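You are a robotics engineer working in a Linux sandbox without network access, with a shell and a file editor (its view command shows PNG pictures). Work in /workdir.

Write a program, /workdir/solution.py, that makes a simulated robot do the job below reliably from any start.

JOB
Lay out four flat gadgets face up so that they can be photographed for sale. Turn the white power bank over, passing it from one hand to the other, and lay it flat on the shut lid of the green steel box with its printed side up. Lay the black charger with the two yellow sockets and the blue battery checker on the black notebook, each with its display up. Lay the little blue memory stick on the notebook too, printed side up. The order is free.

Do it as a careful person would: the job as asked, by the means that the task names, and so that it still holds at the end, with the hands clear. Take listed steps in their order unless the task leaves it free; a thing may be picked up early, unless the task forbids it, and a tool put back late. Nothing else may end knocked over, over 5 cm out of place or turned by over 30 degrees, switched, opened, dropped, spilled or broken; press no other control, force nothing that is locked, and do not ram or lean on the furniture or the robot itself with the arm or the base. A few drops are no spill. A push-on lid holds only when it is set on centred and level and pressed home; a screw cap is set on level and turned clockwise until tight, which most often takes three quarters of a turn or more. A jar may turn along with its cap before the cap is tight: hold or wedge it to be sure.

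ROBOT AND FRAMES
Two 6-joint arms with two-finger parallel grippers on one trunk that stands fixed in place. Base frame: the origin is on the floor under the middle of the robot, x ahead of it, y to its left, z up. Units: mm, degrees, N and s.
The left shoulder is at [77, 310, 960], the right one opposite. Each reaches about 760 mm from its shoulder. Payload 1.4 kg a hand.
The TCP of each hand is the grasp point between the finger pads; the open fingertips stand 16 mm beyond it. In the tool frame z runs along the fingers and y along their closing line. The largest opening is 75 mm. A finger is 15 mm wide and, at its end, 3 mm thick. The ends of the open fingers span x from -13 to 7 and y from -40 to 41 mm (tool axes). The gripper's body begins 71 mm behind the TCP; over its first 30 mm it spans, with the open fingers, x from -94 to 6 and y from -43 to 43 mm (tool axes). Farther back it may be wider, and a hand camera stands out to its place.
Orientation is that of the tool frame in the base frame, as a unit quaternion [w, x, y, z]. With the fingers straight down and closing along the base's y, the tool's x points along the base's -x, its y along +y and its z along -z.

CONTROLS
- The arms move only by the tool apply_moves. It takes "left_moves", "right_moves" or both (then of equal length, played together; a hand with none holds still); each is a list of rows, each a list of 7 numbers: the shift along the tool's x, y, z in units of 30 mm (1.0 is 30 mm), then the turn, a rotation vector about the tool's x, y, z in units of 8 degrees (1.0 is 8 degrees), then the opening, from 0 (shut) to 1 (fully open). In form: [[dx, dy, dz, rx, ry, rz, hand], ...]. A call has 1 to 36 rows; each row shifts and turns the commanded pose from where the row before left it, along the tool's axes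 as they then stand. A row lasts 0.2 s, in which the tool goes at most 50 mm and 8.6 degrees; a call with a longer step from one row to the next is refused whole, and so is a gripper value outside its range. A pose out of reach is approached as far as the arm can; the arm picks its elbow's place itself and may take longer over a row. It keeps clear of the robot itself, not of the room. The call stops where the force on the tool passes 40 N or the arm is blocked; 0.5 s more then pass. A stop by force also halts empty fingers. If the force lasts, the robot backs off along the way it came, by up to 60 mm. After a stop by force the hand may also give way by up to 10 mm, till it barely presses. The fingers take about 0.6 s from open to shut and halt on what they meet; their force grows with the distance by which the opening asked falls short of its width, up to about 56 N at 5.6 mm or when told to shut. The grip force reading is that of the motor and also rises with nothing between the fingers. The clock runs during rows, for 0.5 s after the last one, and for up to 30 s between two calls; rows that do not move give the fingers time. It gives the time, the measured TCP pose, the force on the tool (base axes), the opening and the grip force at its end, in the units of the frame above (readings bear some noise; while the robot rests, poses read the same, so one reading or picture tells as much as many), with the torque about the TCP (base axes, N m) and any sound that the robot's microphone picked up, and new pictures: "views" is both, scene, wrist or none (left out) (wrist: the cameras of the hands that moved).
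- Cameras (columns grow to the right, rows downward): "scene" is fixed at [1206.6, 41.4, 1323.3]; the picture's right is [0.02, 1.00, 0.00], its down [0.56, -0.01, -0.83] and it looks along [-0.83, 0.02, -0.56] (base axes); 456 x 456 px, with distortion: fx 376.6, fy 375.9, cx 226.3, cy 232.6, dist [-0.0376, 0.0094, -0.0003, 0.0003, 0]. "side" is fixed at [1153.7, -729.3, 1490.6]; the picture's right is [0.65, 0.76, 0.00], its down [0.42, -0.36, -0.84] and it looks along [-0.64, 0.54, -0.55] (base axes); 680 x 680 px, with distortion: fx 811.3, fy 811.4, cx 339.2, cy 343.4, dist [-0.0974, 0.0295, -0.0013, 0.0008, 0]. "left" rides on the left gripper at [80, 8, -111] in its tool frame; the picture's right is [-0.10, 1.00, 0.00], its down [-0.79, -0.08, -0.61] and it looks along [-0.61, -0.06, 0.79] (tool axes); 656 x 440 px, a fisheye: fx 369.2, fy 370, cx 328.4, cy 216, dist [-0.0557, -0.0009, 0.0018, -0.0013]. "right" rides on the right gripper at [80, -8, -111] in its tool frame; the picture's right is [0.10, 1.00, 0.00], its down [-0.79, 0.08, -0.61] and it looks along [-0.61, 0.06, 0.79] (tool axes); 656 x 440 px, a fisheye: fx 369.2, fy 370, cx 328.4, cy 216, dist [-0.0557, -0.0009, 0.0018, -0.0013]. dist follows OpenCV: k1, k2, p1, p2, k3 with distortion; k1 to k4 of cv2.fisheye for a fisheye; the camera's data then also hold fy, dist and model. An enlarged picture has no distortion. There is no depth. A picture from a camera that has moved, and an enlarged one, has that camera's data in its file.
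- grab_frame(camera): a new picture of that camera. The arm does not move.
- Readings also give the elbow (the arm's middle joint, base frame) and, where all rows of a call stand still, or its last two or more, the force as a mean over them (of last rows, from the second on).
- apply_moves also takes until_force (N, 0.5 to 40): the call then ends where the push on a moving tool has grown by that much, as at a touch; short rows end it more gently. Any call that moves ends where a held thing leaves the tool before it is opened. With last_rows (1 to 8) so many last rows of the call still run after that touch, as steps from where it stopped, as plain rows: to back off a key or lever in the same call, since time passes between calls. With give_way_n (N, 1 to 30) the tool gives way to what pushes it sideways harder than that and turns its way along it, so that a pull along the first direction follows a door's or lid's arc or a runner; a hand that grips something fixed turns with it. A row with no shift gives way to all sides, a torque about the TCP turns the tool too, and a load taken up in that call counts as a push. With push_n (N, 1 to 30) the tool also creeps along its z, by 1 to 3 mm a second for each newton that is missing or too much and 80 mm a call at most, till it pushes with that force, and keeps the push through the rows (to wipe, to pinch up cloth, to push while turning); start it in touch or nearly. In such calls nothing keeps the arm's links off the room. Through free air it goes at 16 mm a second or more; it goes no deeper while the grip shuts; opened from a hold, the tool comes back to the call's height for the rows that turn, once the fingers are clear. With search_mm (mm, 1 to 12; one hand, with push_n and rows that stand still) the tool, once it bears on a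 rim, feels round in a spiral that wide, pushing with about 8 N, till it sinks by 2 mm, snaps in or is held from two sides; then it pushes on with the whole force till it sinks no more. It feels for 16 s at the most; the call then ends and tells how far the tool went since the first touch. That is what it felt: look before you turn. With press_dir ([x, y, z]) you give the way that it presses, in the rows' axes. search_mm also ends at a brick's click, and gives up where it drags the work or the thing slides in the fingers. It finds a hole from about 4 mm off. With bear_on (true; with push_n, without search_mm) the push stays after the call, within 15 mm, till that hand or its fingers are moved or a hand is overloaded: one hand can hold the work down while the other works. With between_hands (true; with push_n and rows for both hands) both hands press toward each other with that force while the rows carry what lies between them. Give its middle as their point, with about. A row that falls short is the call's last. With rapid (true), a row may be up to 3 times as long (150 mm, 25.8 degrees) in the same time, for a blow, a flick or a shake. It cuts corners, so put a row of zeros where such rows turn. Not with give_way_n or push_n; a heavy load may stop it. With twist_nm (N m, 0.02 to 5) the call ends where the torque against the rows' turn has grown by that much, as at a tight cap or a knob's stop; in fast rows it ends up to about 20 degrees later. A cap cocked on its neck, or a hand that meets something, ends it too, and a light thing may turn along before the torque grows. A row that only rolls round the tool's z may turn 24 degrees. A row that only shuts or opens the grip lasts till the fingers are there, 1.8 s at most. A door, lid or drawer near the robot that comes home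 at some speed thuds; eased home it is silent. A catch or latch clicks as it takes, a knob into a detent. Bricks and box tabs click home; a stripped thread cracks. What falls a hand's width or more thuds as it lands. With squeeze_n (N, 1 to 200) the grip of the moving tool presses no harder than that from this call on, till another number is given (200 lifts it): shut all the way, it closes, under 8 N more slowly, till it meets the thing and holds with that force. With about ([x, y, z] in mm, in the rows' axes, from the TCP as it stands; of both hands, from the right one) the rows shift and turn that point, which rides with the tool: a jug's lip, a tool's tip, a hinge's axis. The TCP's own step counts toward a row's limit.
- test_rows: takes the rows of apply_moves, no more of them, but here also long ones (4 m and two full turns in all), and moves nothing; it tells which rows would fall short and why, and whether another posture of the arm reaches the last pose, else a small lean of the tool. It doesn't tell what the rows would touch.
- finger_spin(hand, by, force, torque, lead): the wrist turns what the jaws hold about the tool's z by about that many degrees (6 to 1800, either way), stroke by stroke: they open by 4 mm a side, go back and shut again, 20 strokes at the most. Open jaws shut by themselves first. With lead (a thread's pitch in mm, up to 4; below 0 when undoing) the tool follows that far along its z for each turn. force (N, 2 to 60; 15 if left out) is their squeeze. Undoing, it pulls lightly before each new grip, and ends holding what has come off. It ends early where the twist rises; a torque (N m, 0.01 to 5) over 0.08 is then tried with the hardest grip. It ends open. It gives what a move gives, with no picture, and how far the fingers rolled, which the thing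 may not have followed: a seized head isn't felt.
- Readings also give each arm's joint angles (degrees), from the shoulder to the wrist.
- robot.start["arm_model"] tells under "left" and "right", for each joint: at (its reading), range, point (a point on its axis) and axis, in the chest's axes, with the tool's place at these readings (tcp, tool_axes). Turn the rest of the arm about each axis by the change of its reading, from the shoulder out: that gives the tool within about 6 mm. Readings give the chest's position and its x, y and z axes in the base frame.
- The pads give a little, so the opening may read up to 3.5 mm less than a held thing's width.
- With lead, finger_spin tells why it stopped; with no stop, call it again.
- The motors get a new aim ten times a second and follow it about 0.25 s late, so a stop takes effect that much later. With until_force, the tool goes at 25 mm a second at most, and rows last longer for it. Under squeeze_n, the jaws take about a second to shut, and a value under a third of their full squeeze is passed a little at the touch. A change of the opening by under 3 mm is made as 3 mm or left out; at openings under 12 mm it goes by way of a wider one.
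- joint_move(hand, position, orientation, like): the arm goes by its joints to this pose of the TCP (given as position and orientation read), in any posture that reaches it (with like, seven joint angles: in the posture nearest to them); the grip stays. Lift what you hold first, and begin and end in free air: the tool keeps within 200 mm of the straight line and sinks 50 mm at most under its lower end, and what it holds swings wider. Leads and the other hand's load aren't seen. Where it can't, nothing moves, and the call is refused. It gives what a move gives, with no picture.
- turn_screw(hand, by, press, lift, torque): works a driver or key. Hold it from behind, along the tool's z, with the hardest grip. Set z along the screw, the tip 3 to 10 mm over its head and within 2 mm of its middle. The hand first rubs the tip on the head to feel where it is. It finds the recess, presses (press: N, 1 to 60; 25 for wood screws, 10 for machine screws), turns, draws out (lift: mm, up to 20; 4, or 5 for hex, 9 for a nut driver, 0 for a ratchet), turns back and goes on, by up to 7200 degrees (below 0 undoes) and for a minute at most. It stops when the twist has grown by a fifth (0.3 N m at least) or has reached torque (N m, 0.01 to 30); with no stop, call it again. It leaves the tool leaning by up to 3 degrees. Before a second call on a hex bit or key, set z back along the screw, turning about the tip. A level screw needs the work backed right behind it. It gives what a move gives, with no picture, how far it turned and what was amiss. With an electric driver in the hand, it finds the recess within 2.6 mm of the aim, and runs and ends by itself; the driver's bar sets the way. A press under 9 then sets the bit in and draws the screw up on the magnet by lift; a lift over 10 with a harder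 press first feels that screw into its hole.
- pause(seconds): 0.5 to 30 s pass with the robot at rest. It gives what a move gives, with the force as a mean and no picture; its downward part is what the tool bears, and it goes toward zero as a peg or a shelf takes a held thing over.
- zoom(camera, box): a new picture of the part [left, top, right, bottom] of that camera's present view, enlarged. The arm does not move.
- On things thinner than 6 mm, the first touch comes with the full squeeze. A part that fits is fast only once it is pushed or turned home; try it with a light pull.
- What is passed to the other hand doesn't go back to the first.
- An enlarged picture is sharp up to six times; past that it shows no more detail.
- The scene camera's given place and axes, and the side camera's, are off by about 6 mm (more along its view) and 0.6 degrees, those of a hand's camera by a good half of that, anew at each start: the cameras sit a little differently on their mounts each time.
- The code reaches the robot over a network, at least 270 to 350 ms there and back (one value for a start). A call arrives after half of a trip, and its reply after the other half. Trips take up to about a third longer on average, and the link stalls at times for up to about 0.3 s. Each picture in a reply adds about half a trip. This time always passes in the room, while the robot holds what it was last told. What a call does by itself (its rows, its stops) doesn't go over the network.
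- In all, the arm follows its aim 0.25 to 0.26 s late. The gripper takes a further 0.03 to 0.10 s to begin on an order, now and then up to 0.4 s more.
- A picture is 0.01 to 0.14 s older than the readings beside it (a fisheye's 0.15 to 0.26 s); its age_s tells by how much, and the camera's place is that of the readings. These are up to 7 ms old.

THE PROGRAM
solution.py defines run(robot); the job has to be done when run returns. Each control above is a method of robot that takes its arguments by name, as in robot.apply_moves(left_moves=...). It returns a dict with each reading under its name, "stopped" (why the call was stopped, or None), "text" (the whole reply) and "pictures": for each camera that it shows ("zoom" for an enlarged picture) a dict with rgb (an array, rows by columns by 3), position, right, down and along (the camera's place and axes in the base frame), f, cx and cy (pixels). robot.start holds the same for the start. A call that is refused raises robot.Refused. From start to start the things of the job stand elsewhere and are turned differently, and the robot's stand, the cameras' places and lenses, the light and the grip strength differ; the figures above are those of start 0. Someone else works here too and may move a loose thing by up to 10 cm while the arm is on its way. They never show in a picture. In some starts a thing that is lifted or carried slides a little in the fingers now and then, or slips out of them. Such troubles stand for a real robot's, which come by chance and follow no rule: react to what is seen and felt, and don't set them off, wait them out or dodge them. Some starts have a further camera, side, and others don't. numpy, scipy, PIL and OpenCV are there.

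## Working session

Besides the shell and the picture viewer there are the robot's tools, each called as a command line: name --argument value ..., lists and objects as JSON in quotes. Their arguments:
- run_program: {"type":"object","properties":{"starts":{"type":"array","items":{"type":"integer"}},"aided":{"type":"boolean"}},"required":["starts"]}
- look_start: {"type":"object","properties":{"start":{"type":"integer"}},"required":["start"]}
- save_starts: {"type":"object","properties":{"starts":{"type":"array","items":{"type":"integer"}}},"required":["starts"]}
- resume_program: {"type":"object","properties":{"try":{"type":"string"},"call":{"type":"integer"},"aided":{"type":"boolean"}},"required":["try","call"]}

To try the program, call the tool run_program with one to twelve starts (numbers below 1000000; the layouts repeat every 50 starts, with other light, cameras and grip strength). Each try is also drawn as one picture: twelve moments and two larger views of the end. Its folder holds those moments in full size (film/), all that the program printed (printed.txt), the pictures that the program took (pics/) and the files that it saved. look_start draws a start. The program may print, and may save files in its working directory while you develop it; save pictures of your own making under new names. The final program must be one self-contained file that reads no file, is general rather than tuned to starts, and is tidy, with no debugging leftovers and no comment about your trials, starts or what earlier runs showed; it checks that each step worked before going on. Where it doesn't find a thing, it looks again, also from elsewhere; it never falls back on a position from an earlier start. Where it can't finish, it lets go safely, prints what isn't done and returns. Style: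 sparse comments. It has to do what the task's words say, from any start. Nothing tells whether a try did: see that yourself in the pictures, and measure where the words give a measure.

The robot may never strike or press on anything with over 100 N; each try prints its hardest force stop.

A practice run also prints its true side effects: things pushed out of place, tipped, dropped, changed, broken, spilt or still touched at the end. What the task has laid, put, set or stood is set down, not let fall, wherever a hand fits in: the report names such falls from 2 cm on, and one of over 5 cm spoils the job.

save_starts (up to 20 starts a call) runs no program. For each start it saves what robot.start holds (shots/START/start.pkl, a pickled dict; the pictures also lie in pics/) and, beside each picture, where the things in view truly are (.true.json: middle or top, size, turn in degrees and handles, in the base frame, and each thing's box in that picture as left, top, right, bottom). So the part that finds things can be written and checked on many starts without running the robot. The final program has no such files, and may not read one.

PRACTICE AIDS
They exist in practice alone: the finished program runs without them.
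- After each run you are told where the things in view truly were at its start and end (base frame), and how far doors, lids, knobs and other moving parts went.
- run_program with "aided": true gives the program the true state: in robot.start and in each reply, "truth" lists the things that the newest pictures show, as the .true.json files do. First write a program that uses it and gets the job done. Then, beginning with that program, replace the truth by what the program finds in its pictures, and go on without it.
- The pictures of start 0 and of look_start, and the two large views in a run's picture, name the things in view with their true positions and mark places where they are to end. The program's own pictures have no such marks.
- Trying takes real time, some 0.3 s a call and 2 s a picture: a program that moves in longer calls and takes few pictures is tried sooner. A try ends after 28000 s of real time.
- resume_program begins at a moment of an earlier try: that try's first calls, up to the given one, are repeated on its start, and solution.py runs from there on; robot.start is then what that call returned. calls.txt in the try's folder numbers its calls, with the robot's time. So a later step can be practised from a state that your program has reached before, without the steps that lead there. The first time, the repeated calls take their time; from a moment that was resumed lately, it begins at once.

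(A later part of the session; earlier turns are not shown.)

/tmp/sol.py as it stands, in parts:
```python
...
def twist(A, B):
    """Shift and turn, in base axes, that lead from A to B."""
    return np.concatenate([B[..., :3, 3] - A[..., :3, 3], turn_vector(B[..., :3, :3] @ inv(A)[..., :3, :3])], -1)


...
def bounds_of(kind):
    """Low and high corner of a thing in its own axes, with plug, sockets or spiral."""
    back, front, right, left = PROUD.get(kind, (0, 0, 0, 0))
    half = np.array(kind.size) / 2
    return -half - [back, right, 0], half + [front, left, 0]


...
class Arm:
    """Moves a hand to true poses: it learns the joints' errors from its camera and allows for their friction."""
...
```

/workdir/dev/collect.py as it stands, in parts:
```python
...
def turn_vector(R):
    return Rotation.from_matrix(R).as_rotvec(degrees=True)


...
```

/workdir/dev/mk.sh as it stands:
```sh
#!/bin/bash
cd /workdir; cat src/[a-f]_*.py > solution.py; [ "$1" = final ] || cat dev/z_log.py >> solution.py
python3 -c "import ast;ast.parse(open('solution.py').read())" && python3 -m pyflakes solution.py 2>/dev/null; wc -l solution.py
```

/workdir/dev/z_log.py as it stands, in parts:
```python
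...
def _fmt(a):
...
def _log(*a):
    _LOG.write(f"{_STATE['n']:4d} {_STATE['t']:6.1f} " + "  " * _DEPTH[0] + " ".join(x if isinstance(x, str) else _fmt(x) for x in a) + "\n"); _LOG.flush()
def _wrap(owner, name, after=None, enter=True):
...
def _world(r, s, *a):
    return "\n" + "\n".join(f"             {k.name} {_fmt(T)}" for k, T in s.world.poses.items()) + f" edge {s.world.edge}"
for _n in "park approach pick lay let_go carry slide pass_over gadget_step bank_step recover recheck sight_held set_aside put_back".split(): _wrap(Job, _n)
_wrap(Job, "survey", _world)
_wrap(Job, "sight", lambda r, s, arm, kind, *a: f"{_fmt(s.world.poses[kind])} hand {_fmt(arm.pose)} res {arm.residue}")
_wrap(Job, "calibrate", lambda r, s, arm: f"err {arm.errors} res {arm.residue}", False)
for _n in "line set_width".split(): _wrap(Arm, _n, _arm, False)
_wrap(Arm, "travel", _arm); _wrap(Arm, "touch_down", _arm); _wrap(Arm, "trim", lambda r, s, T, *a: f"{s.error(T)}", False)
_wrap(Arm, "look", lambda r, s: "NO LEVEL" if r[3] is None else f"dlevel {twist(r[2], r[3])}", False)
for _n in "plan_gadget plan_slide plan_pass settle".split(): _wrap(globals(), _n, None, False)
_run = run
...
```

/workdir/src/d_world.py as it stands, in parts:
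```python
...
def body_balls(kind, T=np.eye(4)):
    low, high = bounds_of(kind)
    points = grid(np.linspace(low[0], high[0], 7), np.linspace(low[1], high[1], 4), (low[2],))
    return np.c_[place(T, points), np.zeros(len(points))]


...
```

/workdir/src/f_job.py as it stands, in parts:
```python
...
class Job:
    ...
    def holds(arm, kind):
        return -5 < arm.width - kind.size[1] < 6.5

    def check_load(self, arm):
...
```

```bash
cd /workdir; head -170 runs/008_start0/log.txt | cut -c1-230
```

```text
   0    0.0 survey()
   0    0.0   park()
   0    0.0     travel(left, <225.0 300.0 975.0 az-0.0 t-8.0 r0.0>, 75.00)
   1    2.5       <- None at <226.7 299.3 975.8 az-0.2 t-8.1 r-0.2> w74.9 F[3.4 0.5 0.8]
   2    2.5       look(left) -> (., [ -0.  -21.2 122.1  71.1  -0.3   0.1], ([ 128.4  310.6 1075.5] [104.8  94.5  40.5]), None) NO LEVEL
   2    2.5     calibrate(left) -> (., ([ 128.4  310.6 1075.5] [104.8  94.5  40.5])) err [0. 0. 0. 0. 0. 0. 0. 0. 0. 0. 0. 0.] res [0. 0. 0. 0. 0. 0.]
   2    2.5     travel(right, <225.0 -300.0 975.0 az-0.0 t-8.0 r0.0>, 75.00)
   3    5.3       <- None at <226.1 -298.9 975.9 az0.2 t-8.4 r-0.1> w74.9 F[2.8 0.9 3.2]
   4    5.3       look(right) -> (., [  0.6 -21.9 122.3  71.2  -0.2   0.4], ([ 132.7 -306.4 1071.8] [ 95.1 105.8  44. ]), ([ 132.7 -306.4 1074.3] [ 93.2 111.8  43.5])) dlevel [ 0.   0.   2.5 -0.3  2.7  4.3]
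   4    5.3     calibrate(right) -> (., ([ 132.7 -306.4 1074.3] [ 93.2 111.8  43.5])) err [ 2.1  0.7  0.2  1.6  0.  -2.1 -0.   0.1 -0.1  0.   0.   0.5] res [ 0.   0.   0.1 -0.   0.   0. ]
  12    5.3   settle(arr(720, 980), box, [463.4 252.6 756.5 y0.0], 22.57, 12) -> ([457.6 245.8 756.5 y-0.1], 0.96) 
  12    5.3   settle(arr(720, 980), box, [373.1 252.6 756.5 y0.0], 22.57, 12) -> ([372.5 245.2 756.5 y0.7], 0.58) 
  12    5.3   settle(arr(720, 980), box, [553.7 230.0 756.5 y168.0], 22.57, 12) -> ([529.0 244.4 756.5 y179.3], 0.53) 
  12    5.3   settle(arr(720, 980), box, [418.3 320.3 756.5 y96.0], 22.57, 12) -> ([417.6 297.6 756.5 y90.1], 0.30) 
  12    5.3   settle(arr(720, 980), notebook, [571.7 -94.9 726.5 y168.0], 21.14, 12) -> ([572.5 -88.7 726.5 y-8.2], 0.98) 
  12    5.3   settle(arr(720, 980), notebook, [825.4 -348.6 726.5 y24.0], 21.14, 12) -> ([824.9 -351.5 726.5 y-164.1], 0.34) 
  12    5.3   settle(arr(720, 980), notebook, [254.6 -31.4 726.5 y96.0], 21.14, 12) -> ([253.4 -34.8 726.5 y89.9], 0.37) 
  12    5.3   settle(arr(720, 980), notebook, [487.1 -73.7 726.5 y168.0], 21.14, 12) -> ([508.4 -79.4 726.5 y171.6], 0.47) 
  12    5.3   settle(arr(720, 980), power bank, [471.1 90.9 728.0 y0.0], 9.71, 12) -> ([468.3 86.8 728.0 y-2.7], 1.00) 
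  12    5.3   settle(arr(720, 980), power bank, [432.3 90.9 728.0 y0.0], 9.71, 12) -> ([438.9 88.2 728.0 y-2.7], 0.57) 
  12    5.3   settle(arr(720, 980), power bank, [247.7 382.3 728.0 y24.0], 9.71, 12) -> ([245.8 381.5 728.0 y31.5], 0.31) 
  12    5.3   settle(arr(720, 980), power bank, [519.7 81.1 728.0 y168.0], 9.71, 12) -> ([517.6 84.5 728.0 y177.3], 0.56) 
  12    5.3   settle(arr(720, 980), power bank, [480.9 81.1 741.0 y0.0], 9.71, 12) -> ([482.3 86.0 741.0 y-2.9], 0.91) 
  12    5.3   settle(arr(720, 980), power bank, [529.4 81.1 741.0 y0.0], 9.71, 12) -> ([531.9 82.7 741.0 y-4.6], 0.56) 
  12    5.3   settle(arr(720, 980), power bank, [267.1 362.9 741.0 y36.0], 9.71, 12) -> ([270.2 365.7 741.0 y32.5], 0.24) 
  12    5.3   settle(arr(720, 980), power bank, [306.0 372.6 741.0 y0.0], 9.71, 12) -> ([301.1 373.4 741.0 y-0.3], 0.39) 
  12    5.3   settle(arr(720, 980), power bank, [568.3 81.1 801.0 y0.0], 9.71, 12) -> ([569.2 85.0 801.0 y-2.7], 0.58) 
  12    5.3   settle(arr(720, 980), power bank, [344.9 100.6 801.0 y0.0], 9.71, 12) -> ([341.9 101.8 801.0 y-1.7], 0.55) 
  12    5.3   settle(arr(720, 980), power bank, [354.6 324.0 801.0 y48.0], 9.71, 12) -> ([358.0 327.0 801.0 y41.1], 0.31) 
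  12    5.3   settle(arr(720, 980), power bank, [403.1 333.7 801.0 y0.0], 9.71, 12) -> ([406.4 330.3 801.0 y0.2], 0.39) 
  12    5.3   settle(arr(720, 980), checker, [364.0 6.0 729.0 y126.0], 3, 6) -> ([364.3 5.6 729.0 y127.0], 1.12) 
  12    5.3   settle(arr(720, 980), checker, [622.0 382.0 729.0 y-6.0], 3, 6) -> ([622.2 382.0 729.0 y-5.4], 0.25) 
  12    5.3   settle(arr(720, 980), checker, [708.0 -56.0 729.0 y-96.0], 3, 6) -> ([708.8 -55.3 729.0 y-94.4], 0.27) 
  12    5.3   settle(arr(720, 980), checker, [704.0 -86.0 729.0 y-96.0], 3, 6) -> ([705.2 -86.6 729.0 y-98.8], 0.25) 
  12    5.3   settle(arr(720, 980), checker, [382.0 6.0 742.0 y126.0], 3, 6) -> ([382.8 6.2 742.0 y127.0], 1.10) 
  12    5.3   settle(arr(720, 980), checker, [632.0 376.0 742.0 y-6.0], 3, 6) -> ([635.4 374.6 742.0 y-5.0], 0.24) 
  12    5.3   settle(arr(720, 980), checker, [620.0 116.0 742.0 y180.0], 3, 6) -> ([622.2 114.5 742.0 y180.0], 0.22) 
  12    5.3   settle(arr(720, 980), checker, [408.0 14.0 742.0 y-54.0], 3, 6) -> ([409.5 13.3 742.0 y-52.6], 0.51) 
  12    5.3   settle(arr(720, 980), charger, [384.0 -288.0 736.5 y30.0], 3, 6) -> ([383.1 -287.9 736.5 y29.0], 1.05) 
  12    5.3   settle(arr(720, 980), charger, [618.0 108.0 736.5 y-90.0], 3, 6) -> ([617.2 107.5 736.5 y-90.8], 0.40) 
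  12    5.3   settle(arr(720, 980), charger, [634.0 222.0 736.5 y84.0], 3, 6) -> ([634.9 223.7 736.5 y89.0], 0.47) 
  12    5.3   settle(arr(720, 980), charger, [648.0 94.0 736.5 y90.0], 3, 6) -> ([649.0 93.5 736.5 y90.0], 0.37) 
  12    5.3   settle(arr(720, 980), charger, [402.0 -280.0 749.5 y30.0], 3, 6) -> ([402.1 -280.2 749.5 y28.4], 0.92) 
  12    5.3   settle(arr(720, 980), charger, [632.0 106.0 749.5 y-90.0], 3, 6) -> ([635.5 106.8 749.5 y-88.4], 0.41) 
  12    5.3   settle(arr(720, 980), charger, [660.0 94.0 749.5 y90.0], 3, 6) -> ([661.0 92.2 749.5 y90.4], 0.36) 
  12    5.3   settle(arr(720, 980), charger, [746.0 368.0 749.5 y0.0], 3, 6) -> ([746.5 367.8 749.5 y0.0], 0.25) 
  12    5.3   settle(arr(720, 980), memory stick, [494.0 -296.0 724.5 y156.0], 4, 12) -> ([492.4 -294.9 724.5 y-21.6], 0.89) 
  12    5.3   settle(arr(720, 980), memory stick, [610.0 276.0 724.5 y12.0], 4, 12) -> ([609.9 274.0 724.5 y17.9], 0.66) 
  12    5.3   settle(arr(720, 980), memory stick, [482.0 -292.0 724.5 y156.0], 4, 12) -> ([492.0 -294.7 724.5 y-21.9], 0.89) 
  12    5.3   settle(arr(720, 980), memory stick, [506.0 -300.0 724.5 y156.0], 4, 12) -> ([505.3 -300.0 724.5 y-21.9], 0.53) 
  12    5.3   settle(arr(720, 980), memory stick, [510.0 -288.0 737.5 y156.0], 4, 12) -> ([508.5 -287.8 737.5 y-21.8], 0.87) 
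  12    5.3   settle(arr(720, 980), memory stick, [622.0 268.0 737.5 y12.0], 4, 12) -> ([622.4 268.8 737.5 y18.0], 0.66) 
  12    5.3   settle(arr(720, 980), memory stick, [498.0 -284.0 737.5 y156.0], 4, 12) -> ([504.5 -286.3 737.5 y-21.7], 0.78) 
  12    5.3   settle(arr(720, 980), memory stick, [522.0 -292.0 737.5 y168.0], 4, 12) -> ([521.0 -292.7 737.5 y-21.2], 0.51) 
  12    5.3   <- None 
             box [457.6 245.8 756.5 y-0.1]
             notebook [572.5 -88.7 726.5 y-8.2]
             power bank [468.3 86.8 728.0 y-2.7]
             checker [364.3 5.6 729.0 y127.0]
             charger [383.1 -287.9 736.5 y29.0]
             memory stick [492.0 -294.7 724.5 y-21.9] edge 310.0
  12    5.3 gadget_step((charger, checker, memory stick))
  12    5.3   plan_gadget((charger, checker, memory stick)) -> Carry(charger,right,cost 0.9,to [599.2 -99.6 749.5 y-98.2],grasp <7.7 0.0 7.2 az-0.0 t20.0 r0.0>,notebook) 
  12    5.3   carry(Carry(charger,right,cost 0.9,to [599.2 -99.6 749.5 y-98.2],grasp <7.7 0.0 7.2 az-0.0 t20.0 r0.0>,notebook))
  12    5.3     pick(right, charger, <7.7 0.0 7.2 az-0.0 t20.0 r0.0>)
  12    5.3       approach(right, charger, <7.7 0.0 7.2 az-0.0 t20.0 r0.0>, 75, (3, 2.43, 3, 1.20, 1.20, 1.20))
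  12    5.3         travel(right, <396.4 -280.6 802.4 az29.0 t20.0 r0.0>, 75)
  13   17.5           <- None at <397.9 -280.5 804.1 az28.8 t19.9 r-0.2> w74.9 F[-8.4 -0.7  1.2]
  13   17.5         sight(right, charger)
  14   17.5           look(right) -> (., [  7.   50.3  78.7  67.3  -6.7 -16.4], ([ 369.2 -303.7  932.6] [ 80.8 151.2  25. ]), ([ 369.2 -303.7  935.9] [ 81.8 151.   26.3])) dlevel [ 0.   0.   3.3  1.   0.1 -0.5]
  14   17.5           settle(arr(680, 680), charger, [383.1 -287.9 736.5 y29.0], 28, 6) -> ([381.2 -267.5 736.5 y29.0], 1.17) 
  14   17.5           <- 0.00 [383.1 -287.9 736.5 y29.0] hand <399.8 -299.1 807.8 az28.3 t19.5 r0.7> res [ 0.  -0.1  0.1  0.1 -0.1 -0.1]
  15   20.5         line(right, <389.8 -284.2 776.0 az29.0 t20.0 r0.0>, 12) -> None at <391.5 -284.4 777.6 az28.9 t19.6 r-0.2> w74.9 F[ 1.  -0.8  1.8]
  15   20.5         trim(right, <389.8 -284.2 776.0 az29.0 t20.0 r0.0>) -> True [ 0.7  1.   2.  -0.1  0.4 -0.1]
  15   20.5         sight(right, charger)
  16   20.5           look(right) -> (., [  9.5  52.2  82.7  61.3  -6.9 -14.3], ([ 362.4 -308.2  906.4] [ 80.6 151.1  25.4]), ([ 362.4 -308.2  906.1] [ 80.5 151.2  25.4])) dlevel [ 0.   0.  -0.3 -0.   0.   0. ]
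  16   20.5           settle(arr(681, 680), charger, [383.1 -287.9 736.5 y29.0], 12, 6) -> ([383.0 -287.7 736.5 y29.0], 1.17) 
  16   20.5           <- 0.00 [383.1 -287.9 736.5 y29.0] hand <391.6 -284.7 777.4 az29.0 t19.6 r-0.2> res [ 0.1 -0.2  0.   0.  -0.1 -0.1]
  16   20.5         <- <389.8 -284.2 743.7 az29.0 t20.0 r0.0> 
  17   24.2       line(right, <389.8 -284.2 743.7 az29.0 t20.0 r0.0>, 5) -> None at <390.4 -284.2 745.7 az28.8 t19.8 r-0.1> w74.9 F[ 0.5 -0.3  1.2]
  18   25.6       line(right, <389.8 -284.2 741.7 az29.0 t20.0 r0.0>, 4, <389.8 -284.2 743.7 az29.0 t20.0 r0.0>) -> None at <390.4 -284.2 743.5 az28.8 t19.8 r-0.1> w74.9 F[ 0.4 -0.8  1.6]
  19   27.2       set_width(right, 0) -> None at <390.3 -284.7 743.2 az28.9 t19.9 r-0.2> w64.6 F[1.1 0.9 1.4]
  20   28.8       set_width(right, 75) -> None at <390.3 -284.7 743.1 az28.9 t19.9 r-0.3> w74.6 F[ 0.4 -0.1  1.7]
  20   28.8       !! pick: Setback the grip on the charger missed
  20   28.8     !! carry: Setback the grip on the charger missed
  20   28.8   !! gadget_step: Setback the grip on the charger missed
  20   28.8 recover()
  21   30.2   set_width(left, 75.00) -> None at <226.0 299.2 975.3 az-0.2 t-8.0 r-0.2> w74.9 F[2.3 1.5 0.5]
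  22   32.0   line(left, <226.0 299.2 1005.3 az-0.2 t-8.0 r-0.2>) -> None at <226.0 298.8 1003.1 az-0.3 t-7.5 r-0.3> w74.9 F[-1.9  0.9 -2.4]
  23   33.4   set_width(right, 75.00) -> None at <390.0 -284.7 743.0 az28.9 t19.9 r-0.3> w74.6 F[ 0.9 -0.3  1.3]
  24   35.2   line(right, <390.0 -284.7 773.0 az28.9 t19.9 r-0.3>) -> None at <388.6 -284.9 769.3 az28.9 t20.6 r-0.1> w74.6 F[ 0.4 -0.8 -2.3]
  24   35.2 survey()
  24   35.2   park()
  24   35.2     travel(right, <225.0 -300.0 975.0 az-0.0 t-8.0 r0.0>, 75.00)
  25   38.0       <- None at <225.6 -298.5 975.4 az-0.0 t-8.2 r-0.3> w74.6 F[ 0.5  0.5 -1. ]
  33   38.0   settle(arr(720, 980), box, [457.6 245.8 756.5 y-0.1], 9, 9) -> ([457.7 245.8 756.5 y-0.1], 0.95) 
  33   38.0   settle(arr(720, 980), notebook, [572.5 -88.7 726.5 y-8.2], 9, 9) -> ([572.6 -88.7 726.5 y-8.2], 0.98) 
  33   38.0   settle(arr(720, 980), power bank, [468.3 86.8 728.0 y-2.7], 9, 9) -> ([468.3 86.8 728.0 y-2.8], 1.00) 
  33   38.0   settle(arr(720, 980), checker, [364.3 5.6 729.0 y127.0], 9, 9) -> ([364.3 5.6 729.0 y127.0], 1.12) 
  33   38.0   settle(arr(720, 980), charger, [383.1 -287.9 736.5 y29.0], 9, 9) -> ([382.5 -286.9 736.5 y29.4], 1.04) 
  33   38.0   settle(arr(720, 980), memory stick, [492.0 -294.7 724.5 y-21.9], 9, 9) -> ([492.5 -294.9 724.5 y-21.4], 0.86) 
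  33   38.0   <- None 
             box [457.7 245.8 756.5 y-0.1]
             notebook [572.6 -88.7 726.5 y-8.2]
             power bank [468.3 86.8 728.0 y-2.8]
             checker [364.3 5.6 729.0 y127.0]
             charger [382.5 -286.9 736.5 y29.4]
             memory stick [492.5 -294.9 724.5 y-21.4] edge 311.0
  33   38.0 gadget_step((charger, checker, memory stick))
  33   38.0   plan_gadget((charger, checker, memory stick)) -> Carry(memory stick,right,cost 0.9,to [503.2 -128.2 737.5 y-8.2],grasp <-4.9 0.0 13.1 az-0.0 t-10.0 r0.0>,notebook) 
  33   38.0   carry(Carry(memory stick,right,cost 0.9,to [503.2 -128.2 737.5 y-8.2],grasp <-4.9 0.0 13.1 az-0.0 t-10.0 r0.0>,notebook))
  33   38.0     pick(right, memory stick, <-4.9 0.0 13.1 az-0.0 t-10.0 r0.0>)
  33   38.0       approach(right, memory stick, <-4.9 0.0 13.1 az-0.0 t-10.0 r0.0>, 34, (3, 2.29, 3, 1.20, 1.20, 1.20))
  33   38.0         travel(right, <484.3 -291.7 797.3 az-21.4 t-10.0 r0.0>, 34)
  34   45.3           <- None at <482.8 -290.9 798.7 az-21.1 t-10.1 r-0.0> w34.6 F[-8.2 -0.9  0.1]
  34   45.3         sight(right, memory stick)
  35   45.3           look(right) -> (., [ 1.4 41.9 88.1 38.2 -4.3 26.3], ([ 390.7 -263.1  892.3] [109.   83.4  35.7]), ([ 390.7 -263.1  893.5] [109.2  84.   35.5])) dlevel [0.  0.  1.3 0.1 0.5 0.2]
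  35   45.3           settle(arr(680, 680), memory stick, [492.5 -294.9 724.5 y-21.4], 12, 6) -> ([491.8 -296.4 724.5 y-23.0], 0.93) 
  35   45.3           <- 0.00 [492.5 -294.9 724.5 y-23.0] hand <482.9 -288.7 799.1 az-20.9 t-9.6 r-0.1> res [-0.1  1.1  0.2  0.   0.1  0.1]
  36   47.9         line(right, <488.0 -292.9 752.0 az-23.0 t-10.0 r0.0>, 12) -> None at <488.9 -291.9 754.3 az-22.7 t-10.4 r0.2> w34.6 F[-4.6  1.5  2.9]
  36   47.9         trim(right, <488.0 -292.9 752.0 az-23.0 t-10.0 r0.0>) -> True [ 0.9 -1.3  2.2  0.3  0.4  0.3]
  36   47.9         sight(right, memory stick)
  37   47.9           look(right) -> (., [ 1.  47.5 89.6 30.5 -4.6 27.6], ([ 396.8 -261.6  847.4] [109.9  81.6  35.2]), ([ 396.8 -261.6  847.2] [109.8  81.7  35.2])) dlevel [ 0.   0.  -0.2 -0.   0.   0.1]
  37   47.9           settle(arr(680, 680), memory stick, [492.5 -294.9 724.5 y-23.0], 12, 6) -> ([492.3 -295.9 724.5 y-22.1], 0.99) 
  37   47.9           <- 0.00 [492.5 -294.9 724.5 y-22.1] hand <489.1 -290.8 754.1 az-22.6 t-10.4 r0.1> res [-0.   1.4  0.  -0.   0.1  0.2]
  37   47.9         <- <487.9 -293.0 737.6 az-22.1 t-10.0 r0.0> 
  38   50.5       line(right, <487.9 -293.0 737.6 az-22.1 t-10.0 r0.0>, 5) -> None at <488.7 -293.0 739.3 az-22.3 t-10.2 r-0.0> w34.6 F[-1.1  0.3  2.7]
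  39   52.0       line(right, <487.9 -293.0 736.0 az-22.1 t-10.0 r0.0>, 4, <487.9 -293.0 737.6 az-22.1 t-10.0 r0.0>) -> None at <489.2 -293.1 738.2 az-22.3 t-10.4 r-0.1> w34.6 F[ 0.9 -0.1  2.1]
  40   53.5       set_width(right, 0) -> None at <488.2 -293.2 736.9 az-22.0 t-10.2 r-0.1> w17.0 F[-1.8  0.8  1.4]
  41   55.5       line(right, <488.2 -293.2 758.9 az-22.0 t-10.2 r-0.1>, 6) -> None at <486.7 -293.0 755.3 az-21.9 t-9.9 r-0.3> w17.0 F[ 1.5 -0.2 -1.7]
  41   55.5       trim(right, <488.2 -293.2 758.9 az-22.0 t-10.2 r-0.1>) -> True [-2.1  0.4 -3.3 -0.2 -0.3  0.1]
  41   55.5     lay(right, [503.2 -128.2 737.5 y-8.2], notebook)
  41   55.5       travel(right, <498.7 -127.5 777.9 az-8.2 t-10.0 r0.0>)
  42   59.0         <- None at <500.9 -127.1 780.0 az-8.2 t-10.4 r0.1> w17.0 F[1.  0.5 0.6]
  42   59.0       recheck(right, notebook)
  43   59.0         settle(arr(720, 980), notebook, [572.6 -88.7 726.5 y-8.2], 8, 4) -> ([572.7 -88.5 726.5 y-8.3], 0.97) 
  43   59.0         <- [-0.0 0.0 0.0 y-0.0] 
  44   59.0         look(right) -> (., [21.3 54.8 69.  44.3 -5.6 33.3], ([ 404.4 -120.6  872.9] [100.2  96.4  41.8]), ([ 404.4 -120.6  873.1] [99.9 96.3 41.4])) dlevel [ 0.   0.   0.3 -0.4 -0.1 -0.1]
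  44   59.0       calibrate(right) -> (., ([ 404.4 -120.6  873.1] [99.9 96.3 41.4])) err [ 0.3 -0.1  0.8  2.1  1.1 -3.8  0.7 -0.  -0.2  3.9 -8.3  0.4] res [-0.  -0.   0.4 -0.3 -0.  -0. ]
  45   61.9       line(right, <498.7 -127.5 758.9 az-8.2 t-10.0 r0.0>, 8) -> None at <499.4 -126.8 761.0 az-8.4 t-10.5 r0.1> w17.0 F[ 1.1 -0.1  1.5]
  45   61.9       trim(right, <498.7 -127.5 758.9 az-8.2 t-10.0 r0.0>) -> True [ 0.9 -0.8  1.9  0.1  0.5 -0.2]
  45   61.9       touch_down(right, <498.7 -127.5 749.9 az-8.2 t-10.0 r0.0>, 4)
  46   63.9         line(right, <498.7 -127.5 745.9 az-8.2 t-10.0 r0.0>, 4, None) -> None at <498.1 -127.6 750.1 az-8.3 t-9.9 r0.0> w17.0 F[-5.8 -1.1  2.7]
  46   63.9         <- <498.7 -127.5 745.9 az-8.2 t-10.0 r0.0> at <498.1 -127.6 750.1 az-8.3 t-9.9 r0.0> w17.0 F[-5.8 -1.1  2.7]
  46   63.9       let_go(right, <498.7 -127.5 745.9 az-8.2 t-10.0 r0.0>)
  47   65.5         set_width(right, 34) -> None at <498.7 -127.6 750.1 az-8.3 t-10.0 r0.0> w33.9 F[-5.3 -2.2  2.5]
  48   67.9         line(right, <498.7 -127.5 790.9 az-8.2 t-10.0 r0.0>, 9, <498.7 -127.5 745.9 az-8.2 t-10.0 r0.0>) -> None at <495.8 -127.3 785.0 az-8.1 t-9.1 r-0.4> w33.9 F[ 0.4  0.6 -3.2]
  48   67.9 survey()
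  48   67.9   park()
  48   67.9     travel(right, <225.0 -300.0 975.0 az-0.0 t-8.0 r0.0>, 75.00)
  49   71.3       <- None at <226.8 -297.1 976.4 az-0.0 t-8.1 r-0.1> w74.9 F[ 1.   1.9 -0.2]
  57   71.3   settle(arr(720, 980), box, [457.7 245.8 756.5 y-0.1], 9, 9) -> ([457.6 245.8 756.5 y-0.1], 0.95) 
  57   71.3   settle(arr(720, 980), notebook, [572.6 -88.7 726.5 y-8.2], 9, 9) -> ([572.6 -88.6 726.5 y-8.3], 0.98) 
  57   71.3   settle(arr(720, 980), power bank, [468.3 86.8 728.0 y-2.8], 9, 9) -> ([468.3 86.8 728.0 y-2.8], 1.00) 
  57   71.3   settle(arr(720, 980), checker, [364.3 5.6 729.0 y127.0], 9, 9) -> ([364.3 5.6 729.0 y127.0], 1.12) 
  57   71.3   settle(arr(720, 980), charger, [382.5 -286.9 736.5 y29.4], 9, 9) -> ([382.5 -286.9 736.5 y29.4], 1.04) 
  57   71.3   settle(arr(720, 980), memory stick, [503.2 -128.2 737.5 y-8.2], 9, 9) -> ([502.9 -127.7 737.5 y-9.0], 0.80) 
  57   71.3   <- None 
             box [457.6 245.8 756.5 y-0.1]
             notebook [572.6 -88.6 726.5 y-8.3]
             power bank [468.3 86.8 728.0 y-2.8]
             checker [364.3 5.6 729.0 y127.0]
             charger [382.5 -286.9 736.5 y29.4]
             memory stick [502.9 -127.7 737.5 y-9.0] edge 311.0
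  57   71.3 gadget_step((charger, checker))
  57   71.3   plan_gadget((charger, checker)) -> Carry(charger,right,cost 1.0,to [599.3 -99.6 749.5 y-98.3],grasp <7.7 0.0 7.2 az-0.0 t20.0 r0.0>,notebook) 
  57   71.3   carry(Carry(charger,right,cost 1.0,to [599.3 -99.6 749.5 y-98.3],grasp <7.7 0.0 7.2 az-0.0 t20.0 r0.0>,notebook))
  57   71.3     pick(right, charger, <7.7 0.0 7.2 az-0.0 t20.0 r0.0>)
  57   71.3       approach(right, charger, <7.7 0.0 7.2 az-0.0 t20.0 r0.0>, 75, (3, 2.43, 3, 1.20, 1.20, 1.20))
  57   71.3         travel(right, <395.7 -279.4 802.4 az29.4 t20.0 r0.0>, 75)
```

View /workdir/runs/008_start0/film.png

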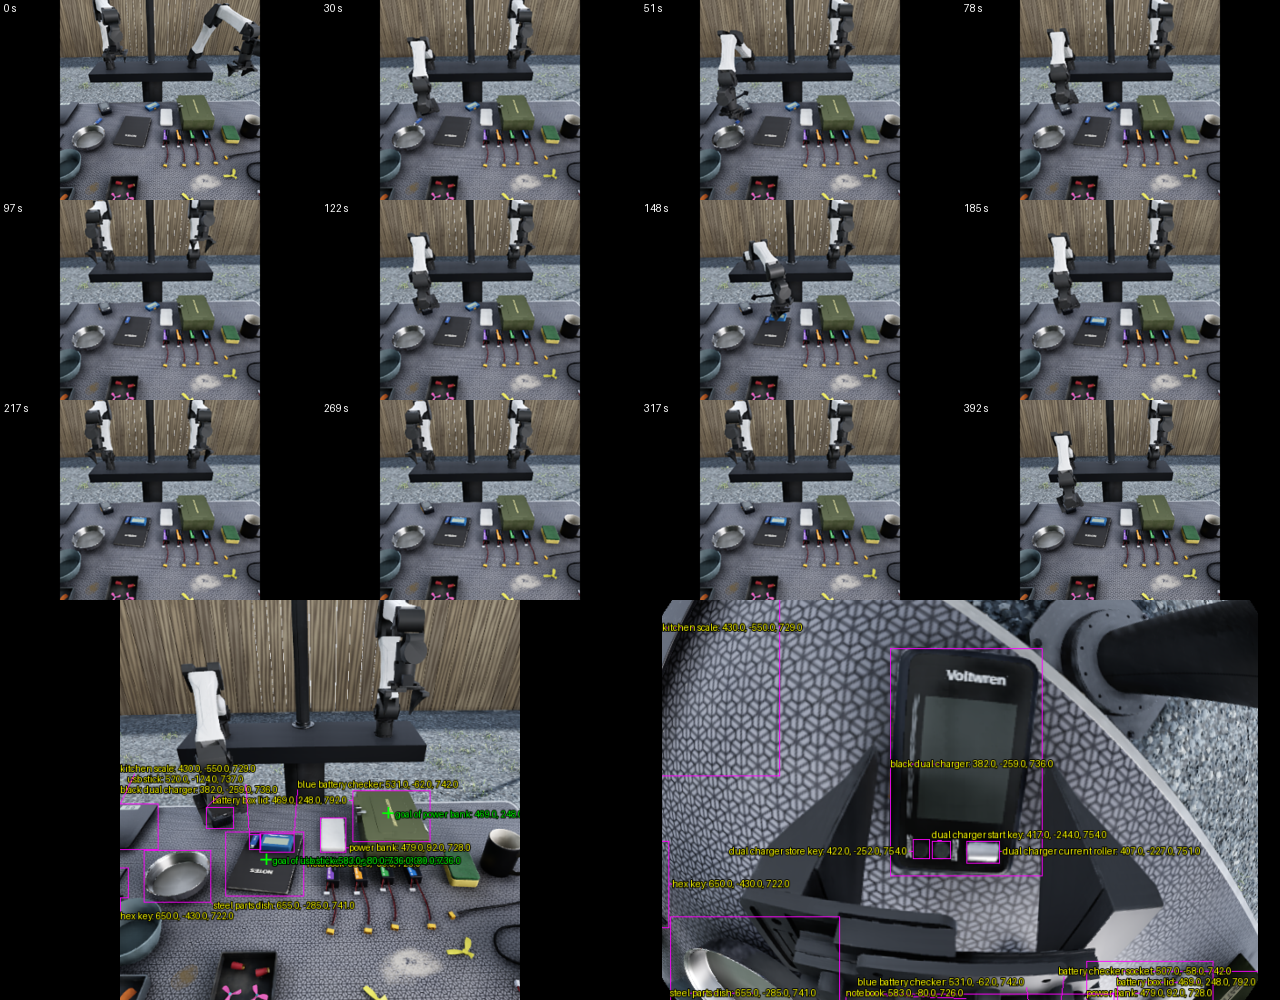

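```bash
cd /workdir; python3 - <<'EOF'
import re
p='src/f_job.py'; s=open(p).read()
s=s.replace("""        return -5 < arm.width - kind.size[1] < 6.5
""","""        low, high = bounds_of(kind)
        return kind.size[1] - 5 < arm.width < high[1] - low[1] + 3.5
""")
open(p,'w').write(s)
p='dev/z_log.py'; s=open(p).read()
s=s.replace('"plan_gadget plan_slide plan_pass settle".split(): _wrap(globals(), _n, None, False)','''"plan_gadget plan_slide plan_pass".split(): _wrap(globals(), _n, None, False)
_settle = settle
def settle(*a):
    r = _settle(*a)
    if _tb.extract_stack(limit=2)[0].name != "candidates" and (_tb.extract_stack(limit=2)[0].name != "locate" or r[1] < 0.85): _log("settle", a[2], a[3], "->", r)
    return r
_snap = snap
def snap(*a):
    r = _snap(*a)
    if _tb.extract_stack(limit=2)[0].name != "settle": _log("snap", r[0][:3, 3], turn_vector(r[0][:3, :3]), r[1])
    return r''')
s=s.replace('''_wrap(Arm, "look", lambda r, s: "NO LEVEL" if r[3] is None else f"dlevel {twist(r[2], r[3])}", False)''','''_look = Arm.look
def _l(s):
    r = _look(s); _log("look", s, "NO LEVEL" if r[3] is None else f"dlevel {twist(r[2], r[3])[2:]}"); return r
Arm.look = _l''')
s=s.replace('''_wrap(Job, "calibrate", lambda r, s, arm: f"err {arm.errors} res {arm.residue}", False)\n''','')
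s=s.replace('''"\\n" + "\\n".join(f"             {k.name} {_fmt(T)}" for k, T in s.world.poses.items())''','''" ".join(f"{k.name.split()[-1]}{_fmt(T)}" for k, T in s.world.poses.items())''')
open(p,'w').write(s)
EOF
dev/mk.sh
```

```text
1489 solution.py
```

run_program --starts '[0]'

```text
start 0: the program ran to its end; ended at 230 s after 150 calls; force stops 0; side effects: none; picture: runs/009_start0/film.png
truly, at the start (base frame, mm): power bank middle [479.0, 92.0, 728.0], turned 87.0 degrees; battery box lid middle [469.0, 248.0, 792.0], turned to -0.0 degrees (shut 0.0, open 105.0); black dual charger middle [397.0, -281.0, 736.0], turned 29.0 degrees; notebook middle [583.0, -80.0, 726.0], turned -98.0 degrees; blue battery checker middle [376.0, 11.0, 729.0], turned 127.0 degrees; usb stick middle [508.0, -292.0, 724.0], turned -22.0 degrees; dual charger current roller middle [424.0, -251.0, 751.0], turned to -0.0 degrees (shut 0.0, open 360.0); dual charger power inlet middle [400.0, -246.0, 734.0], slid to -0.0 (shut 0.0, open 0.0); dual charger start key middle [433.0, -268.0, 753.0], slid to -0.0 (shut 0.0, open 2.0); dual charger store key middle [437.0, -276.0, 753.0], slid to -0.0 (shut 0.0, open 2.0); dual charger left socket middle [399.0, -314.0, 734.0], slid to -0.0 (shut 0.0, open 0.0); lid middle [635.0, 630.0, 930.0], turned -90.0 degrees; dual charger right socket middle [423.0, -300.0, 734.0], slid to -0.0 (shut 0.0, open 0.0); mug middle [635.0, 510.0, 767.0], turned 30.0 degrees; green steel battery box middle [470.0, 244.0, 757.0], turned 0.0 degrees; water bottle middle [635.0, 630.0, 826.0], turned -90.0 degrees
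truly, at the end (base frame, mm): power bank middle [471.0, 247.0, 801.0], turned -90.0 degrees; battery box lid middle [469.0, 248.0, 792.0], turned to -0.0 degrees (shut 0.0, open 105.0); black dual charger middle [606.0, -95.0, 749.0], turned -99.0 degrees; notebook middle [584.0, -78.0, 726.0], turned -99.0 degrees; blue battery checker middle [527.0, -60.0, 742.0], turned -100.0 degrees; usb stick middle [523.0, -122.0, 737.0], turned -9.0 degrees; battery box catch middle [470.0, 167.0, 799.0], turned to 0.0 degrees (shut 0.0, open 90.0); green steel battery box middle [470.0, 244.0, 757.0], turned 0.0 degrees; kitchen scale middle [430.0, -550.0, 729.0], turned -90.0 degrees; kitchen scale tare button middle [344.0, -605.0, 739.0], slid to -0.0 (shut 0.0, open 2.0); battery checker socket middle [503.0, -56.0, 742.0], slid to -0.0 (shut 0.0, open 0.0); dual charger store key middle [585.0, -130.0, 766.0], slid to -0.0 (shut 0.0, open 2.0); dual charger start key middle [595.0, -132.0, 766.0], slid to -0.0 (shut 0.0, open 2.0)
truly, parts that move: battery box lid turns from 0 (shut) to 105 (open) degrees: -0 at the start, -0 to -0 on the way, -0 at the end; dual charger current roller turns from 0 (shut) to 360 (open) degrees: -0 at the start, -0 to -0 on the way, -0 at the end; dual charger power inlet slides from 0 (shut) to 0 (open) mm: -0 at the start, -0 to 0.3 on the way, -0 at the end; dual charger start key slides from 0 (shut) to 2 (open) mm: -0 at the start, -0 to -0 on the way, -0 at the end; dual charger store key slides from 0 (shut) to 2 (open) mm: -0 at the start, -0 to -0 on the way, -0 at the end; dual charger left socket slides from 0 (shut) to 0 (open) mm: -0 at the start, -0 to -0 on the way, -0 at the end; dual charger right socket slides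 from 0 (shut) to 0 (open) mm: -0 at the start, -0 to 0.3 on the way, -0 at the end; battery box catch turns from 0 (shut) to 90 (open) degrees: 0 at the start, 0 to 0 on the way, 0 at the end
calls 150 t 227
```

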